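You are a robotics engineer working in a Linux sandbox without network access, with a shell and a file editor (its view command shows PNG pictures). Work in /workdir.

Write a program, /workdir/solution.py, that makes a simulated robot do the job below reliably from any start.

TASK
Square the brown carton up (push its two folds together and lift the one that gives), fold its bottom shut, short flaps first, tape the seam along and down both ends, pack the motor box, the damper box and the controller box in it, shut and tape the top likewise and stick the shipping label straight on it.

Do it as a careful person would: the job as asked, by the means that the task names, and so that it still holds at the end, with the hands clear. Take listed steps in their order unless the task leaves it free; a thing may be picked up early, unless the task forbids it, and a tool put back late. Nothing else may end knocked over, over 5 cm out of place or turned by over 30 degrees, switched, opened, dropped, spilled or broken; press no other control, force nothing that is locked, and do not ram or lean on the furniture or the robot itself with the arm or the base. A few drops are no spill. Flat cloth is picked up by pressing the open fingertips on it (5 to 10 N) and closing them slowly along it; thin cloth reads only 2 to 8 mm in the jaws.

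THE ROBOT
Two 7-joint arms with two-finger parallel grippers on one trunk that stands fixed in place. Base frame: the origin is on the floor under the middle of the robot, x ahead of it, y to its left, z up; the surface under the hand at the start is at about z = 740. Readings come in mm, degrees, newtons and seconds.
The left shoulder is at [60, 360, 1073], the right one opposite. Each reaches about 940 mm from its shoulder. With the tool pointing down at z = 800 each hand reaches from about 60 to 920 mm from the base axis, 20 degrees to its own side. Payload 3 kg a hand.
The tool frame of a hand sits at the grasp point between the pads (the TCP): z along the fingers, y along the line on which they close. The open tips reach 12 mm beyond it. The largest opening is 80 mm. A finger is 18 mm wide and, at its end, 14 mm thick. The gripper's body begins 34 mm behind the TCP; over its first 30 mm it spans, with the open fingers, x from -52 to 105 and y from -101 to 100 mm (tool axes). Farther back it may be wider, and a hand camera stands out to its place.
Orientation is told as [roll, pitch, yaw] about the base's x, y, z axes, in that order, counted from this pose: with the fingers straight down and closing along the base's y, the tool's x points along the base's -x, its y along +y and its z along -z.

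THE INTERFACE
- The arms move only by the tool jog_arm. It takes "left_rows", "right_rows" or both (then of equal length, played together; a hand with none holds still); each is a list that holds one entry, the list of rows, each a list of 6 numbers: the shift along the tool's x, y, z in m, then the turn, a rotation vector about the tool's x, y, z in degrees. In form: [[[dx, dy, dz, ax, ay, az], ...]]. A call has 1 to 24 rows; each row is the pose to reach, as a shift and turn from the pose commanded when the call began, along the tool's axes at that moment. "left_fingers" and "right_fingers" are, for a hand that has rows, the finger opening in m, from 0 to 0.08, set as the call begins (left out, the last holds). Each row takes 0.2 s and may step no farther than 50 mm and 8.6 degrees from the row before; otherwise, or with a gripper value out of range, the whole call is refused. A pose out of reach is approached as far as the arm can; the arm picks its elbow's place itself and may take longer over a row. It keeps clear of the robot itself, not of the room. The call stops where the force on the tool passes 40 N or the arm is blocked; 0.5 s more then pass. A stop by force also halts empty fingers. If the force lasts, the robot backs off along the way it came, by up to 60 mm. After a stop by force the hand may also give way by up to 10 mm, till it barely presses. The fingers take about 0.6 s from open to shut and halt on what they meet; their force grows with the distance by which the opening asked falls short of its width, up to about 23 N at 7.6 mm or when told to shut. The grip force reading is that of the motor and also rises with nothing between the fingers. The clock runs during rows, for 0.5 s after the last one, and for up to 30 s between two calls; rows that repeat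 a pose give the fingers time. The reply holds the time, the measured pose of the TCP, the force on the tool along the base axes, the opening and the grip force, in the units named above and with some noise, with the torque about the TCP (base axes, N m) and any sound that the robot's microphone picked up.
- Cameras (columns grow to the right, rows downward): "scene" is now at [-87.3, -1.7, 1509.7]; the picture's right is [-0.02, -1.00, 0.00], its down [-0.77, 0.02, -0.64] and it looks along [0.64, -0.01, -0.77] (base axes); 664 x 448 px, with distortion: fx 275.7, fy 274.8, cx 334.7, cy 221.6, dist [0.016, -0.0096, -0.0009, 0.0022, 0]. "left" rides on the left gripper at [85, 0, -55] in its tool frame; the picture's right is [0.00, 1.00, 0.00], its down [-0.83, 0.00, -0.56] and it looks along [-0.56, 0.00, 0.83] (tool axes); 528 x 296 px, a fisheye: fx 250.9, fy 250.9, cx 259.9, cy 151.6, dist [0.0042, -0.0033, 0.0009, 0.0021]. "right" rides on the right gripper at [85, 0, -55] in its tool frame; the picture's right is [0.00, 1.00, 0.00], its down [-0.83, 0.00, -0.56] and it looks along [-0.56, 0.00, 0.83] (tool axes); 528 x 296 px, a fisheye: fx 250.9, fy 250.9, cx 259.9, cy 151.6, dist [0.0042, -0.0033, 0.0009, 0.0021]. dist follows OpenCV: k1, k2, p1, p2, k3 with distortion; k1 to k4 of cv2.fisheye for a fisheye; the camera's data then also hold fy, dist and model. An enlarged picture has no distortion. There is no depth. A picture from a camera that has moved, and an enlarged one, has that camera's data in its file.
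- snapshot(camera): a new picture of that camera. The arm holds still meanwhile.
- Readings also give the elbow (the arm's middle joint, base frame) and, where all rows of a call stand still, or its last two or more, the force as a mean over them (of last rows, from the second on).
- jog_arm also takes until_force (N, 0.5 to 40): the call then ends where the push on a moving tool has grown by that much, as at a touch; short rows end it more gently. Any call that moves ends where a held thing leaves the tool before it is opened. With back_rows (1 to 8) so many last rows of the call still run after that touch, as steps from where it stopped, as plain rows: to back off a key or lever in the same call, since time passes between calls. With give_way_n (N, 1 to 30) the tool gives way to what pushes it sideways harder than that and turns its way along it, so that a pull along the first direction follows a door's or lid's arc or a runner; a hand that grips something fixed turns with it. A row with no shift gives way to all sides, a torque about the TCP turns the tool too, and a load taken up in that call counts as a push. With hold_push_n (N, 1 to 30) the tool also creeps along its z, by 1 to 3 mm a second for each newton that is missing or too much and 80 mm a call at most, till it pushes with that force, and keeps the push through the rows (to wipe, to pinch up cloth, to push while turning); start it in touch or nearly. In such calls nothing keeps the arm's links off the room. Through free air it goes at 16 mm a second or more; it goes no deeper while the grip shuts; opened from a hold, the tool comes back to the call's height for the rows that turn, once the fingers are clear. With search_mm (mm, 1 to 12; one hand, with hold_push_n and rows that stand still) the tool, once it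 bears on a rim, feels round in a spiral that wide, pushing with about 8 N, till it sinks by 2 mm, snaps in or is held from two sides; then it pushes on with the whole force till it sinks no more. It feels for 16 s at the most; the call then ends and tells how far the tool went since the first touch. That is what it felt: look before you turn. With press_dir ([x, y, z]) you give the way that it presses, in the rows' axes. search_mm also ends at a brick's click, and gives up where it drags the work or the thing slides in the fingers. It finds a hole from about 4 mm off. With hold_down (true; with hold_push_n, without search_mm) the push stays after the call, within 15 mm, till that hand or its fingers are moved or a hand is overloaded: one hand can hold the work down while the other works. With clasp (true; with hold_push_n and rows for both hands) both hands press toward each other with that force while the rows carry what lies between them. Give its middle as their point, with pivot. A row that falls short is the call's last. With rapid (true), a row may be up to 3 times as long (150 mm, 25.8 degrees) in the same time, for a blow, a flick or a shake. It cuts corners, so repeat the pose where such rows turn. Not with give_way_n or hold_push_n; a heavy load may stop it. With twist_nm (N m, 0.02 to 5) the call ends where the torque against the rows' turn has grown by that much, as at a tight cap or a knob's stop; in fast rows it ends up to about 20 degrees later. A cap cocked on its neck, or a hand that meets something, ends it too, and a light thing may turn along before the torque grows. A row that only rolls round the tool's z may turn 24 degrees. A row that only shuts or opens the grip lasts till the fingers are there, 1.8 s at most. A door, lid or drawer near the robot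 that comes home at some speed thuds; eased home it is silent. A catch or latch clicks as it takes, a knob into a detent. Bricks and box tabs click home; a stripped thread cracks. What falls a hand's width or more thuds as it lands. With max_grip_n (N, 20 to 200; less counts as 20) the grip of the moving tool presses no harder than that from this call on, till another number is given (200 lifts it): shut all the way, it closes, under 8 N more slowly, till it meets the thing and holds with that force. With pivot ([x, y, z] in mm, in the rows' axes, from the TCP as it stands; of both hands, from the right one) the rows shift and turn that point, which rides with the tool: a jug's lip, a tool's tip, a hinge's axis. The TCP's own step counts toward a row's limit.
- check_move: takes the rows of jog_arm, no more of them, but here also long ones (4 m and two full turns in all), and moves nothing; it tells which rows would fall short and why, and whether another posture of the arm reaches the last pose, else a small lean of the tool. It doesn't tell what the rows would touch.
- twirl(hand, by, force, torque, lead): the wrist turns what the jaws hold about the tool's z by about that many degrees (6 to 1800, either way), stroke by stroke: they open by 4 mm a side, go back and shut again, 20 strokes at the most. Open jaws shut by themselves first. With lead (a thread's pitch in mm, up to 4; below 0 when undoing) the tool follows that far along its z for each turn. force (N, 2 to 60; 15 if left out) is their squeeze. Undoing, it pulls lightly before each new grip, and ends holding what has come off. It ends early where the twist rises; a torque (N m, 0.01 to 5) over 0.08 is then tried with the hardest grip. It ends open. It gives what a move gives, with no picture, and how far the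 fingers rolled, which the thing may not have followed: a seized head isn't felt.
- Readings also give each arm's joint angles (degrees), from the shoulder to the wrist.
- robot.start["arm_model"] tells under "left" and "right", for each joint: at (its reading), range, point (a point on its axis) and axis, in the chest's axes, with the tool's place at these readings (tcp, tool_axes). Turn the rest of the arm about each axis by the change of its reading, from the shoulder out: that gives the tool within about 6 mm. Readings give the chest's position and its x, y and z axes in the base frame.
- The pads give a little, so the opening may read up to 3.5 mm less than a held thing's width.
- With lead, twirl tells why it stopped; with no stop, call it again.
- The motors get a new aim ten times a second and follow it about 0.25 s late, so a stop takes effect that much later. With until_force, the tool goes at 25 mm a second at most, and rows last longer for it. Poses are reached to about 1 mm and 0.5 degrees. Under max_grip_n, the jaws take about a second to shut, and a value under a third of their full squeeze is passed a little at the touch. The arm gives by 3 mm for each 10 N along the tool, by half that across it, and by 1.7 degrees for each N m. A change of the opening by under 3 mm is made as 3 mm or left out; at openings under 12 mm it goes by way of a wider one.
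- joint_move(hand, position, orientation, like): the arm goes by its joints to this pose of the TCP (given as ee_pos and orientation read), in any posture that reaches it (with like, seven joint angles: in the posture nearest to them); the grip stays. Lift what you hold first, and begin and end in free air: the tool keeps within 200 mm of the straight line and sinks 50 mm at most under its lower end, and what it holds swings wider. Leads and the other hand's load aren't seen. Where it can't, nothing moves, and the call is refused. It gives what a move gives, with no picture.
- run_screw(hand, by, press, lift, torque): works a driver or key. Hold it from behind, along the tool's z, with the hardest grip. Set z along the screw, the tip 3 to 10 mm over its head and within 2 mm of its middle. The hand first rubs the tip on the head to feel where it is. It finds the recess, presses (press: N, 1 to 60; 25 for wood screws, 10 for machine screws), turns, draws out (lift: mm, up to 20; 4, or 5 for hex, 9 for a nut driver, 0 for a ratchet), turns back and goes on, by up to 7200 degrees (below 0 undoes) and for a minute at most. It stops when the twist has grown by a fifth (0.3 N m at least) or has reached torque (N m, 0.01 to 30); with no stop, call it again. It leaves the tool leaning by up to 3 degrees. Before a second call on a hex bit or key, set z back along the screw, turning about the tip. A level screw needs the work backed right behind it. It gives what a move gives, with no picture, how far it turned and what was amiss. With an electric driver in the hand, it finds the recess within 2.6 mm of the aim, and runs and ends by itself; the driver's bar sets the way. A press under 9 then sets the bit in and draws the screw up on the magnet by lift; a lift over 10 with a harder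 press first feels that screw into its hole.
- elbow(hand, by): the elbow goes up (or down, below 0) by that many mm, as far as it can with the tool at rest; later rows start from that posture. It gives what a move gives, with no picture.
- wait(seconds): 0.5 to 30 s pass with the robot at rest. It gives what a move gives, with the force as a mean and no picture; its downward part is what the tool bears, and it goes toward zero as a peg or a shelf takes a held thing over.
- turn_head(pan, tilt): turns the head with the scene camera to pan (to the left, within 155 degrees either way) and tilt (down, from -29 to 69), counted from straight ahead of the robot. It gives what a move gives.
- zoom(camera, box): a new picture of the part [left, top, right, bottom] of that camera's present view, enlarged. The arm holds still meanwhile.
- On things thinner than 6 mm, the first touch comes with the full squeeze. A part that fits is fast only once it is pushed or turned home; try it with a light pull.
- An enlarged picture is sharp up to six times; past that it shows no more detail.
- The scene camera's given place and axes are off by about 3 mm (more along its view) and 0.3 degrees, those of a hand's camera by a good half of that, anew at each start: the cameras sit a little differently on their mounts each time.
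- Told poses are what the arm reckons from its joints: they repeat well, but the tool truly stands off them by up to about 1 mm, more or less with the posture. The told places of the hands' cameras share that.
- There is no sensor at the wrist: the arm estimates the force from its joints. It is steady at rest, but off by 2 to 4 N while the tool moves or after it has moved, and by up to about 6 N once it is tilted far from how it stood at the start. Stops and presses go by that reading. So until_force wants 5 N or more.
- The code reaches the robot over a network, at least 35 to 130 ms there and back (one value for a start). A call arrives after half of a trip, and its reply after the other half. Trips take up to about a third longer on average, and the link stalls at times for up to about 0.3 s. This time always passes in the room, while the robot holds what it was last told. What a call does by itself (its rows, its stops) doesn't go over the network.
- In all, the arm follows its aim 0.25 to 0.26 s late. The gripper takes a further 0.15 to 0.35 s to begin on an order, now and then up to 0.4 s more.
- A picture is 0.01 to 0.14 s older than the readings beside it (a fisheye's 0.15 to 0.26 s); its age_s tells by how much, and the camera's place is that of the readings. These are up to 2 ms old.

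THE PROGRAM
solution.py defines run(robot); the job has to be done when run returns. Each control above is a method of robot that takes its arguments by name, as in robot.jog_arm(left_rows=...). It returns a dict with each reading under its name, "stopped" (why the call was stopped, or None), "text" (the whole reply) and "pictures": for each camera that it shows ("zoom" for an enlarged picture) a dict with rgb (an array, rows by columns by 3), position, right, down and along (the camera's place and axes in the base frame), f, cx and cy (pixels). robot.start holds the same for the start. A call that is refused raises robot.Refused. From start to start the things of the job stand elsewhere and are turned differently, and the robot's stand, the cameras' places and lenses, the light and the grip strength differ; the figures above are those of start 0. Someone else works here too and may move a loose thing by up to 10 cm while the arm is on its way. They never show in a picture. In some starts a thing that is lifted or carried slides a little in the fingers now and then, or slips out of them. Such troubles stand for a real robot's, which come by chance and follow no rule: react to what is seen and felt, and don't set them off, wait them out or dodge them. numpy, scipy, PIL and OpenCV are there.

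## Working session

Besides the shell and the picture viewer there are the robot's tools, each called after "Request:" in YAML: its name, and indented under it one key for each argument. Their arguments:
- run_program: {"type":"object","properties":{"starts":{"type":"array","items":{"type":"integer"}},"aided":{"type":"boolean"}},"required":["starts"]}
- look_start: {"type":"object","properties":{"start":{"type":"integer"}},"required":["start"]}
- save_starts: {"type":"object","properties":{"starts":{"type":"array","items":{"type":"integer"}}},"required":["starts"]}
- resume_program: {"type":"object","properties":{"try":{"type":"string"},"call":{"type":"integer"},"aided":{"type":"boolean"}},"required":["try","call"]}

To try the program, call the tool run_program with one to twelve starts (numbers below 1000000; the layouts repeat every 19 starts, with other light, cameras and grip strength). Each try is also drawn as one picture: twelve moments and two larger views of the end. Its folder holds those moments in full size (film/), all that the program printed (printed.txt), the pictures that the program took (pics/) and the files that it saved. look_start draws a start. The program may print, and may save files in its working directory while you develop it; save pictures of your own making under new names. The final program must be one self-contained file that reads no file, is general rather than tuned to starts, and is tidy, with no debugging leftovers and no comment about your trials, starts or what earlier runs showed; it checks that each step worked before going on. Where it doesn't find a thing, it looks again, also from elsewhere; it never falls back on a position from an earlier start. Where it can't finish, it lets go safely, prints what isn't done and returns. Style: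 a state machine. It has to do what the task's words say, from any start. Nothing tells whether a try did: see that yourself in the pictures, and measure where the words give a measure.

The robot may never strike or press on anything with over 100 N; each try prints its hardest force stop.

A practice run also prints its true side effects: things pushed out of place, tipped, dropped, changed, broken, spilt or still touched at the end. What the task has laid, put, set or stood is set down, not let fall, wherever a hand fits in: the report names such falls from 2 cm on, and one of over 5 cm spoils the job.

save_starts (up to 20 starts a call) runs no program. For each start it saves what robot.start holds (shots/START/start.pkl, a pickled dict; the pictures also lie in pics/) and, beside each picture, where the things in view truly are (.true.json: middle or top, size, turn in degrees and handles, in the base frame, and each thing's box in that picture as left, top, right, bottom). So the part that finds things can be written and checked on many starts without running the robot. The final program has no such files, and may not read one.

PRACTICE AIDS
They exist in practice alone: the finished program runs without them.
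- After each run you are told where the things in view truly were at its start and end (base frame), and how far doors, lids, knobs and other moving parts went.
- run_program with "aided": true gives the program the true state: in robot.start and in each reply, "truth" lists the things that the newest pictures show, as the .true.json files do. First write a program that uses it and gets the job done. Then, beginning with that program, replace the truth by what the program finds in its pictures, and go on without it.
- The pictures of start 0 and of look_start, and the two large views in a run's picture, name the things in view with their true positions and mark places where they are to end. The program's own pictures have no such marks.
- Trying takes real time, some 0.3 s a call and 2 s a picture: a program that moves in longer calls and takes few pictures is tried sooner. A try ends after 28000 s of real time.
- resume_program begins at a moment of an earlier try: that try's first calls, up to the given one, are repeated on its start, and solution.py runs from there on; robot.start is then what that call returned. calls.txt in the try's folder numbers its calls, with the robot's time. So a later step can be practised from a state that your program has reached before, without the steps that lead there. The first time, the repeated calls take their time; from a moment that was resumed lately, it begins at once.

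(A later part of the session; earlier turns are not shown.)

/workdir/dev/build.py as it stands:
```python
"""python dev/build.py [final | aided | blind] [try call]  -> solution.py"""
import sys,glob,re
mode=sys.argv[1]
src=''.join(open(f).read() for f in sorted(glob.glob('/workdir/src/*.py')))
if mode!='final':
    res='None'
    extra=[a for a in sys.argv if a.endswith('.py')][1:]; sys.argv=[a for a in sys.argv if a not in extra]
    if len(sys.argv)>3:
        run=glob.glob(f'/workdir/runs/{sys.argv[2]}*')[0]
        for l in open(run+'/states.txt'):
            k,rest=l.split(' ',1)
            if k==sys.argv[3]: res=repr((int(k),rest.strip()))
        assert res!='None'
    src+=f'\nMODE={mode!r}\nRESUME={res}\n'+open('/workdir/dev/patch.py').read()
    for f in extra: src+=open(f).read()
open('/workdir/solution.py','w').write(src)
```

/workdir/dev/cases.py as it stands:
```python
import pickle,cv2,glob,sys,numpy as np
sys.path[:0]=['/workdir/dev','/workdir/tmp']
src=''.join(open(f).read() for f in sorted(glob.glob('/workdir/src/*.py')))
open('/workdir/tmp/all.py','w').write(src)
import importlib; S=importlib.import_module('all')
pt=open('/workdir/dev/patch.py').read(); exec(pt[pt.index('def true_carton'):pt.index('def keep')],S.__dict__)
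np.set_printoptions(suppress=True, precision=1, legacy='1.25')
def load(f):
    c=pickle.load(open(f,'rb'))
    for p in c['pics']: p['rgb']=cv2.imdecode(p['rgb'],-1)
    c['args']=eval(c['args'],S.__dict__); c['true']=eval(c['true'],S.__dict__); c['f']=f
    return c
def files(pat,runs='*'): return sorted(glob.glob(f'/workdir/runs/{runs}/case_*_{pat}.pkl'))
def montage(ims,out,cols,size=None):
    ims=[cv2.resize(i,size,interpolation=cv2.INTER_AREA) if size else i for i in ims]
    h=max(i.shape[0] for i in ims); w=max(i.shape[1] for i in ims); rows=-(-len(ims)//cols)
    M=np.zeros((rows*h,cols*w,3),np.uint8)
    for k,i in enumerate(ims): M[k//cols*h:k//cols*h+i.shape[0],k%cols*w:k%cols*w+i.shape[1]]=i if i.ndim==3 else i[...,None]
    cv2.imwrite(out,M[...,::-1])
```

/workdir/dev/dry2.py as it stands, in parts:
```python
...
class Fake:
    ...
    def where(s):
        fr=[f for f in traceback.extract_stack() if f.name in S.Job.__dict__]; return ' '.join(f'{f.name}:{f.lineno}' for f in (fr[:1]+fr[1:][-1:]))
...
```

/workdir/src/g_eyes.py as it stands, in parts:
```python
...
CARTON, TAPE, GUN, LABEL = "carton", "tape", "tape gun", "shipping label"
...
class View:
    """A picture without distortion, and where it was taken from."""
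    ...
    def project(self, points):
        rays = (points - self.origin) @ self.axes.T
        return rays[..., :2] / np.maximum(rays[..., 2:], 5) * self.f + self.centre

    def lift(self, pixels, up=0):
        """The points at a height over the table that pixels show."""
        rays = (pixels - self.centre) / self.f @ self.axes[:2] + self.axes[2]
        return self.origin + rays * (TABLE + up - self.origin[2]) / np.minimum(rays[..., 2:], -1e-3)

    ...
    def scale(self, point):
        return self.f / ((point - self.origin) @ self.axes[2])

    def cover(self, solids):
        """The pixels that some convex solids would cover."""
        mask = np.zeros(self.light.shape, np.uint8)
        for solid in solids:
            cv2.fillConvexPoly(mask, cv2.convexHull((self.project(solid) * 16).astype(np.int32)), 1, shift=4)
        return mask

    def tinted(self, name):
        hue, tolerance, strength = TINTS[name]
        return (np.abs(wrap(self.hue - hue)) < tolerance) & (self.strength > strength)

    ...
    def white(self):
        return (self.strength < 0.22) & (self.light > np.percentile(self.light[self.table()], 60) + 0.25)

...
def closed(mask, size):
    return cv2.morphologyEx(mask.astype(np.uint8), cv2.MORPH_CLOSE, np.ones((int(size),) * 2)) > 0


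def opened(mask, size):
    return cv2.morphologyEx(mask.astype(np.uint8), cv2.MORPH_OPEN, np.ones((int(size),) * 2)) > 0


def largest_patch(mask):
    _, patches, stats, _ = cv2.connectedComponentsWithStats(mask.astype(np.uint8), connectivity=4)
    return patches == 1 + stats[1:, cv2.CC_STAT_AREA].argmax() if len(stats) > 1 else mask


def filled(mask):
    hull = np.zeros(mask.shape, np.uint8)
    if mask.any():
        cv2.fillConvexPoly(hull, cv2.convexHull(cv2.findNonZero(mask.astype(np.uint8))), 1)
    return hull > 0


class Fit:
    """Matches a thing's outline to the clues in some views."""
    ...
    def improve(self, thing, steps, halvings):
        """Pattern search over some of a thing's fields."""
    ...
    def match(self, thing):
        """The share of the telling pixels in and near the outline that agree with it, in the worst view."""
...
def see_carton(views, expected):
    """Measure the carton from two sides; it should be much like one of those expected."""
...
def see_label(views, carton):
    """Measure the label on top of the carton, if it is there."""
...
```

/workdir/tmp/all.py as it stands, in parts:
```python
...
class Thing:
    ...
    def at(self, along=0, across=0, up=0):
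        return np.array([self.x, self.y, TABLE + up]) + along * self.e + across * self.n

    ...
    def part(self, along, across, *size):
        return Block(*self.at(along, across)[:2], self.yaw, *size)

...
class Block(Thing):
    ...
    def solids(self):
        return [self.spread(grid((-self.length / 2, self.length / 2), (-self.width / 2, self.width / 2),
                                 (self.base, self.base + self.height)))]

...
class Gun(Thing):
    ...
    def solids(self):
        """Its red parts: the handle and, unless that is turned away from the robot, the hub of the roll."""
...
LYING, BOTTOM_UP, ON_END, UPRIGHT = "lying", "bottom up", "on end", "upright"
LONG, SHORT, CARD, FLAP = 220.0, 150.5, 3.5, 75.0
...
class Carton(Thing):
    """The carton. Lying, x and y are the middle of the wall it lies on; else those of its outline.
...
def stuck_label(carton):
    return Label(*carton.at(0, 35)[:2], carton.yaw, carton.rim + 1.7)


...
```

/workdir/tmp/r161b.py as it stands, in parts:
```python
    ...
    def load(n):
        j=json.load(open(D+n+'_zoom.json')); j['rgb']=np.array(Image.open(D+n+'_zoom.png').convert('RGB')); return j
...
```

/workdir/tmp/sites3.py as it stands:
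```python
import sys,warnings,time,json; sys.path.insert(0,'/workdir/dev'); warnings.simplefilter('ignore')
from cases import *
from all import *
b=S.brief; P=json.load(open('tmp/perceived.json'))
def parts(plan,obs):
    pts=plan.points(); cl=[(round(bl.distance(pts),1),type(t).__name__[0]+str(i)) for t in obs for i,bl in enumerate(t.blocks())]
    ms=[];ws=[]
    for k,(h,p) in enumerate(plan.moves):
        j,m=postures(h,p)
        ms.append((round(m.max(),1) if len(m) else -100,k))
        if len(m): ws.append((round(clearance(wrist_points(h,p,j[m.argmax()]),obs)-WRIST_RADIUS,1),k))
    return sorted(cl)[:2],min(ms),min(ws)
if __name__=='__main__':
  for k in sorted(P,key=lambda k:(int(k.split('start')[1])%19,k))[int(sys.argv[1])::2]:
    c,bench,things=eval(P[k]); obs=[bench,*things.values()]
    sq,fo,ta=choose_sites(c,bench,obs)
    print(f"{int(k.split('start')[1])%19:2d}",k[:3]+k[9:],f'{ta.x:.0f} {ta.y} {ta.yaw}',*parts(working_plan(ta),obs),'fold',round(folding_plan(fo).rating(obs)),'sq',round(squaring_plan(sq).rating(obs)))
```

```bash
cd /workdir; cat > tmp/rlab.py <<'E'
import sys; sys.path.insert(0,'tmp'); A=sys.argv[1:]; sys.argv=sys.argv[:1]
from sites3 import *
from PIL import Image
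def old_label(views, carton):
    tops = [view.cover(carton.part(0, 0, LONG + 10, SHORT + 20, 0, carton.rim).solids()) > 0 for view in views]
    fit = Fit(LABEL, views, [np.where(filled(opened(view.white() & top, 3)), 1, -1).astype(np.float32)
                             for view, top in zip(views, tops)])
    label = fit.improve(stuck_label(carton), dict(x=8, y=8, yaw=4), 4)
    return label if fit.match(label) > 0.6 else None
dirs=sorted(d for r in '098 103 112 113 114 121 126'.split() for d in glob.glob(f'runs/{r}_start*'))[int(A[0])::2]
for d in dirs:
    D=d+'/pics/'
    def ld(n):
        j=json.load(open(D+n+'_zoom.json')); j['rgb']=np.array(Image.open(D+n+'_zoom.png').convert('RGB')); return j
    if 'All done' not in open(d+'/printed.txt').read(): continue
    ids=[p.split('/')[-1].split('_')[0] for p in glob.glob(D+'*_zoom.png')]; ids.sort(key=int)
    tl,tr=View(ld(ids[1])).table_tint,View(ld(ids[2])).table_tint
    out=[]
    for a,c in (ids[-4:-2],ids[-2:]):
        vs=[View(ld(a),tl),View(ld(c),tr)]
        v=vs[0]; card=largest_patch(closed(opened(v.tinted(CARTON),3),9)); p=v.lift(v.pixels[filled(card)].mean(0),90)
        try: car=see_carton(vs,[Carton(p[0]+dx,p[1]+dy,y,UPRIGHT,91,90,90,90,90,True) for y in (20,35) for dx,dy in ((0,0),(0,-20))])
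        except Lost as e: out.append('lost'); continue
        for f in (old_label,see_label):
            l=f(vs,car); out.append('none' if l is None else '%5.1f %4.0f %4.0f'%(l.yaw-car.yaw,(l.at()-car.at())@car.e,(l.at()-car.at())@car.n))
    print(d[5:],' | '.join(out),flush=True)
E
(python tmp/rlab.py 0 > tmp/l0.txt 2>&1 &  sleep 3; python tmp/rlab.py 1 > tmp/l1.txt 2>&1; wait); sort tmp/l0.txt tmp/l1.txt
```

```text
098_start100   0.8   -1   37 |   0.8   -1   37 |  -1.2   -0   37 |  -1.0   -0   36
098_start104  -0.5   -0   40 |  -0.2    0   39 |  -0.8   -1   39 |  -0.2   -1   39
098_start106   0.0   -6   32 |  -0.2   -4   31 |  -0.2   -8   32 |  -1.0   -5   31
098_start110   0.0   -3   33 |  -0.5   -2   32 |   1.2   -3   33 |   0.5   -3   32
098_start111  -1.5   -3   35 |  -1.0   -1   33 |  -0.5   -3   34 |  -1.0   -1   33
098_start112   0.5   -1   34 |   0.2   -2   33 |   0.2   -1   34 |  -0.2   -1   33
098_start113   4.0    0   35 |   1.8   -4   37 |   0.0   -0   35 |   1.8   -3   36
098_start95   0.0    1   36 |  -0.5    1   36 |   0.0   -1   36 |   0.2   -0   36
098_start97  -2.0   -3   38 |  -2.0   -4   38 |  -1.5   -4   38 |  -1.8   -5   38
098_start98  -0.8   -0   34 |  -1.0    0   33 |  -1.2    0   34 |  -0.8    1   33
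103_start115   0.0   -0   40 |   0.0   -1   41 |   0.8   -0   40 |   0.2   -1   42
103_start118   0.2   -9   37 |   0.5   -8   36 |   0.0   -6   38 |   0.0   -6   38
103_start120  -0.8   -6   32 |  -0.5   -5   31 |   0.5   -6   33 |   0.0   -5   31
103_start121  -1.0   -4   42 |  -0.5   -4   41 |  -0.2   -4   42 |  -0.2   -4   41
103_start122  -0.2   -4   38 |  -0.8   -3   37 |   0.2   -3   40 |   0.2   -2   37
103_start124   0.8   -5   32 |   0.2   -5   32 |   0.0   -4   33 |  -1.2   -4   32
103_start126  -1.5   -3   37 |  -1.5   -3   37 |  -1.2   -4   38 |   0.5   -4   38
103_start127  -0.5   -3   39 |  -1.0   -1   37 |   0.0   -3   39 |   0.5   -1   37
103_start128  -2.5   -4   38 |  -1.2   -3   36 |  -1.0   -5   38 |  -2.0   -4   37
112_start129   0.8   -6   36 |   0.0   -4   35 |   0.0   -4   35 |  -0.5   -4   34
112_start130  -3.5   -4   36 |  -2.0   -3   35 |  -3.2   -5   38 |  -2.8   -6   37
112_start131   0.0   -2   38 |  -1.0   -2   39 |  -1.0    1   40 |  -0.5    0   39
112_start132  -2.8   -6   30 |   0.5  -12   36 |  -3.0   -8   30 |   1.2  -12   35
112_start135  -0.5   -2   37 |   0.5   -4   38 |  -1.0   -3   38 |   0.0   -5   38
112_start136  -1.0  -16   37 |  -1.0  -14   36 |  -1.5  -15   36 |  -0.8  -13   35
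112_start142  -0.5   -3   33 |  -0.8   -1   32 |  -0.5   -3   33 |  -0.2   -2   32
112_start144  -0.5   -1   39 |  -0.8   -0   38 |  -0.5   -1   41 |  -0.2   -1   40
112_start152  -0.5   -4   38 |   0.0   -4   38 |  -1.0   -3   38 |  -1.8   -3   37
113_start138  -0.8   -3   37 |   0.0   -3   36 |  -0.8   -3   36 |  -1.0   -3   35
113_start157  -1.8    1   39 |  -0.5    1   38 |  -1.5    1   39 |  -1.8    2   38
113_start161   0.2   -4   33 |   0.5   -4   32 |   0.0   -2   32 |   0.0   -2   32
113_start165  -1.0   -5   39 |  -1.0   -4   39 |  -2.0   -5   39 |  -0.5   -3   39
113_start167   0.0   -4   33 |  -2.0   -2   31 |   0.0   -4   33 |   0.0   -1   31
113_start170  -4.0   -1   26 |   0.5   -3   31 |  -8.0    2   24 |  -0.2   -3   31
114_start171  -1.0  -10   36 |  -1.0  -10   36 |  -0.2   -9   37 |  -1.5  -10   37
114_start172  -0.2   -1   40 |  -0.5   -2   41 |  -0.5   -3   39 |  -0.2   -5   41
114_start173  -4.0   -0   26 |   0.0   -3   32 |  -4.8   -1   26 |  -1.2   -3   32
114_start174  -1.0   -4   33 |  -1.5   -0   32 |  -1.5   -2   31 |  -0.8    1   30
114_start175  -0.8   -4   35 |   0.5   -3   34 |   1.5   -4   33 |   0.5   -3   32
114_start176   1.2   -4   37 |   2.2   -3   36 |   0.2   -4   36 |   1.5   -3   35
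114_start177  -2.0   -4   38 |  -1.8   -3   37 |  -1.0   -3   39 |  -0.8   -2   37
114_start178  -1.5   -4   34 |  -0.5   -3   33 |  -3.0   -6   37 |   0.0   -1   33
114_start180  -0.8   -2   41 |  -1.0   -1   40 |  -0.5   -2   41 |   0.5   -2   40
114_start185  -1.0   -6   36 |  -1.0   -6   35 |  -1.5   -6   37 |   0.2   -6   35
121_start179  -2.2   -4   34 |  -1.0   -1   33 |  -1.8   -4   34 |  -1.2   -3   33
121_start181  -2.8   -1   33 |  -3.0   -0   33 |  -1.5   -1   35 |  -2.2   -0   35
121_start182  -0.2   -7   41 |   0.5   -6   39 |  -2.8   -6   40 |  -1.5   -5   39
121_start183  -0.2   -5   37 |  -1.0   -4   36 |  -0.8   -2   37 |  -0.8   -2   37
121_start185  -1.5   -4   36 |  -0.5   -3   35 |  -1.0   -5   35 |   0.5   -3   34
121_start186  -1.2   -1   36 |  -0.5    0   35 |   0.0   -1   36 |   0.0   -1   36
121_start187  -3.0   -5   34 |  -2.0   -3   32 |  -1.0   -5   33 |  -1.0   -3   32
126_start188  -1.0   -5   33 |  -0.5   -5   33 |  -0.5   -4   34 |  -1.0   -5   34
126_start189  -4.0   -3   27 |   0.0   -5   31 |  -4.0   -2   28 |  -1.2   -5   31
126_start190  -2.5   -3   38 |  -3.0   -3   38 |  -2.0   -4   37 |  -2.0   -4   37
126_start191   0.0   -2   32 |   3.0   -8   38 |   0.2   -4   33 |   2.5   -8   38
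126_start192  -2.0   -3   35 |  -1.8   -4   36 |  -1.2   -4   35 |  -1.5   -6   35
126_start193   0.0   -6   38 |   0.5   -6   37 |  -1.0   -5   39 |  -0.2   -4   38
126_start194   0.2   -7   39 |   0.0   -7   38 |   0.5   -6   38 |  -0.2   -5   38
126_start195  -0.2   -8   37 |  -0.2   -8   35 |  -1.0   -8   36 |   0.0   -6   36
126_start196  -0.8    0   38 |  -1.0    0   37 |  -2.0    0   38 |  -1.2    0   37
```

```bash
cd /workdir; cat > tmp/rlab2.py <<'E'
import sys; sys.path.insert(0,'tmp'); A=sys.argv[1:]; sys.argv=sys.argv[:1]
from sites3 import *
from PIL import Image
ims=[]
for d in A:
    D='runs/'+d+'/pics/'
    def ld(n):
        j=json.load(open(D+n+'_zoom.json')); j['rgb']=np.array(Image.open(D+n+'_zoom.png').convert('RGB')); return j
    ids=[p.split('/')[-1].split('_')[0] for p in glob.glob(D+'*_zoom.png')]; ids.sort(key=int)
    tl,tr=View(ld(ids[1])).table_tint,View(ld(ids[2])).table_tint
    a,c=ids[-2:]
    vs=[View(ld(a),tl),View(ld(c),tr)]
    v=vs[0]; card=largest_patch(closed(opened(v.tinted(CARTON),3),9)); p=v.lift(v.pixels[filled(card)].mean(0),90)
    car=see_carton(vs,[Carton(p[0]+dx,p[1]+dy,y,UPRIGHT,91,90,90,90,90,True) for y in (20,35) for dx,dy in ((0,0),(0,-20))]); lab=see_label(vs,car)
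    for v,n in zip(vs,(a,c)):
        im=ld(n)['rgb'].copy(); top=v.cover(car.part(0,0,LONG+10,SHORT+20,0,car.rim).solids())>0
        w=opened(v.white()&top,3); print(v.f//25, v.scale(car.at(up=car.rim)))
        for m,col in ((w,(0,255,0)),(filled(w&largest_patch(closed(w,v.f//25))),(255,0,0)),(v.cover(lab.solids())>0,(0,0,255))):
            cs,_=cv2.findContours(m.astype(np.uint8),cv2.RETR_LIST,cv2.CHAIN_APPROX_NONE); cv2.drawContours(im,cs,-1,col,1)
        x,y=v.project(car.at(up=car.rim)).astype(int); r=int(130*v.scale(car.at(up=car.rim)))
        ims.append(im[max(0,y-r):y+r,max(0,x-r):x+r])
montage(ims,'tmp/a.png',4,(390,390))
E
python tmp/rlab2.py 112_start132 126_start191 098_start113 126_start189
```

```text
14.0 0.9396153991076559
14.0 0.9395621407144311
14.0 0.942517167005546
14.0 0.9445150252738588
14.0 0.9466455564401335
14.0 0.9381431672860657
14.0 0.9404692781600048
14.0 0.9417609128746735
```

View /workdir/tmp/a.png

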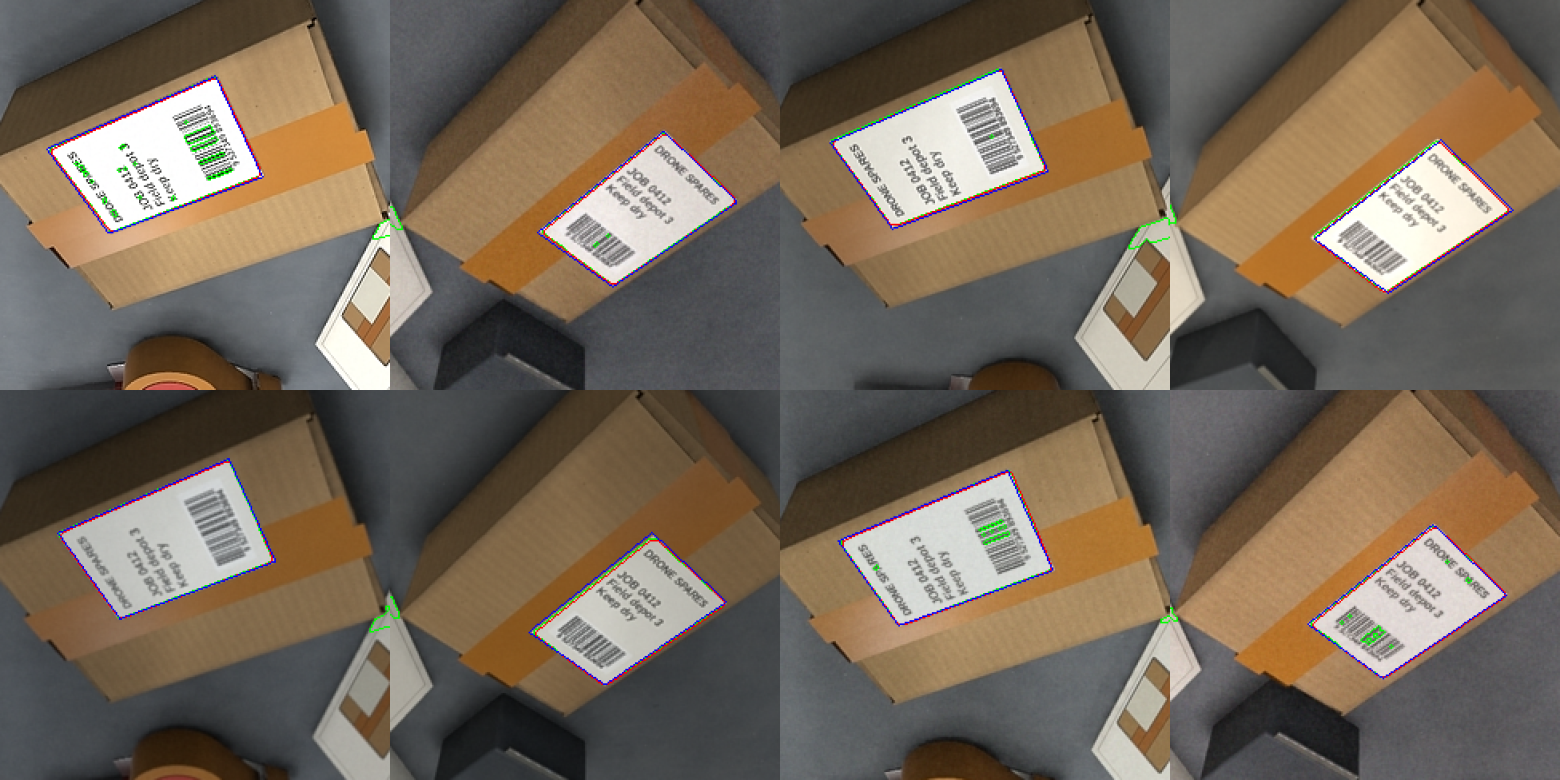

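```bash
cd /workdir; python dev/build.py final; cp solution.py dev/final_128.py; rm -rf dev/src_128; cp -r src dev/src_128; python -c "import ast;ast.parse(open('solution.py').read())"; grep -c . solution.py; grep -n "MODE\|RESUME\|open(" solution.py
```

```text
1728
```

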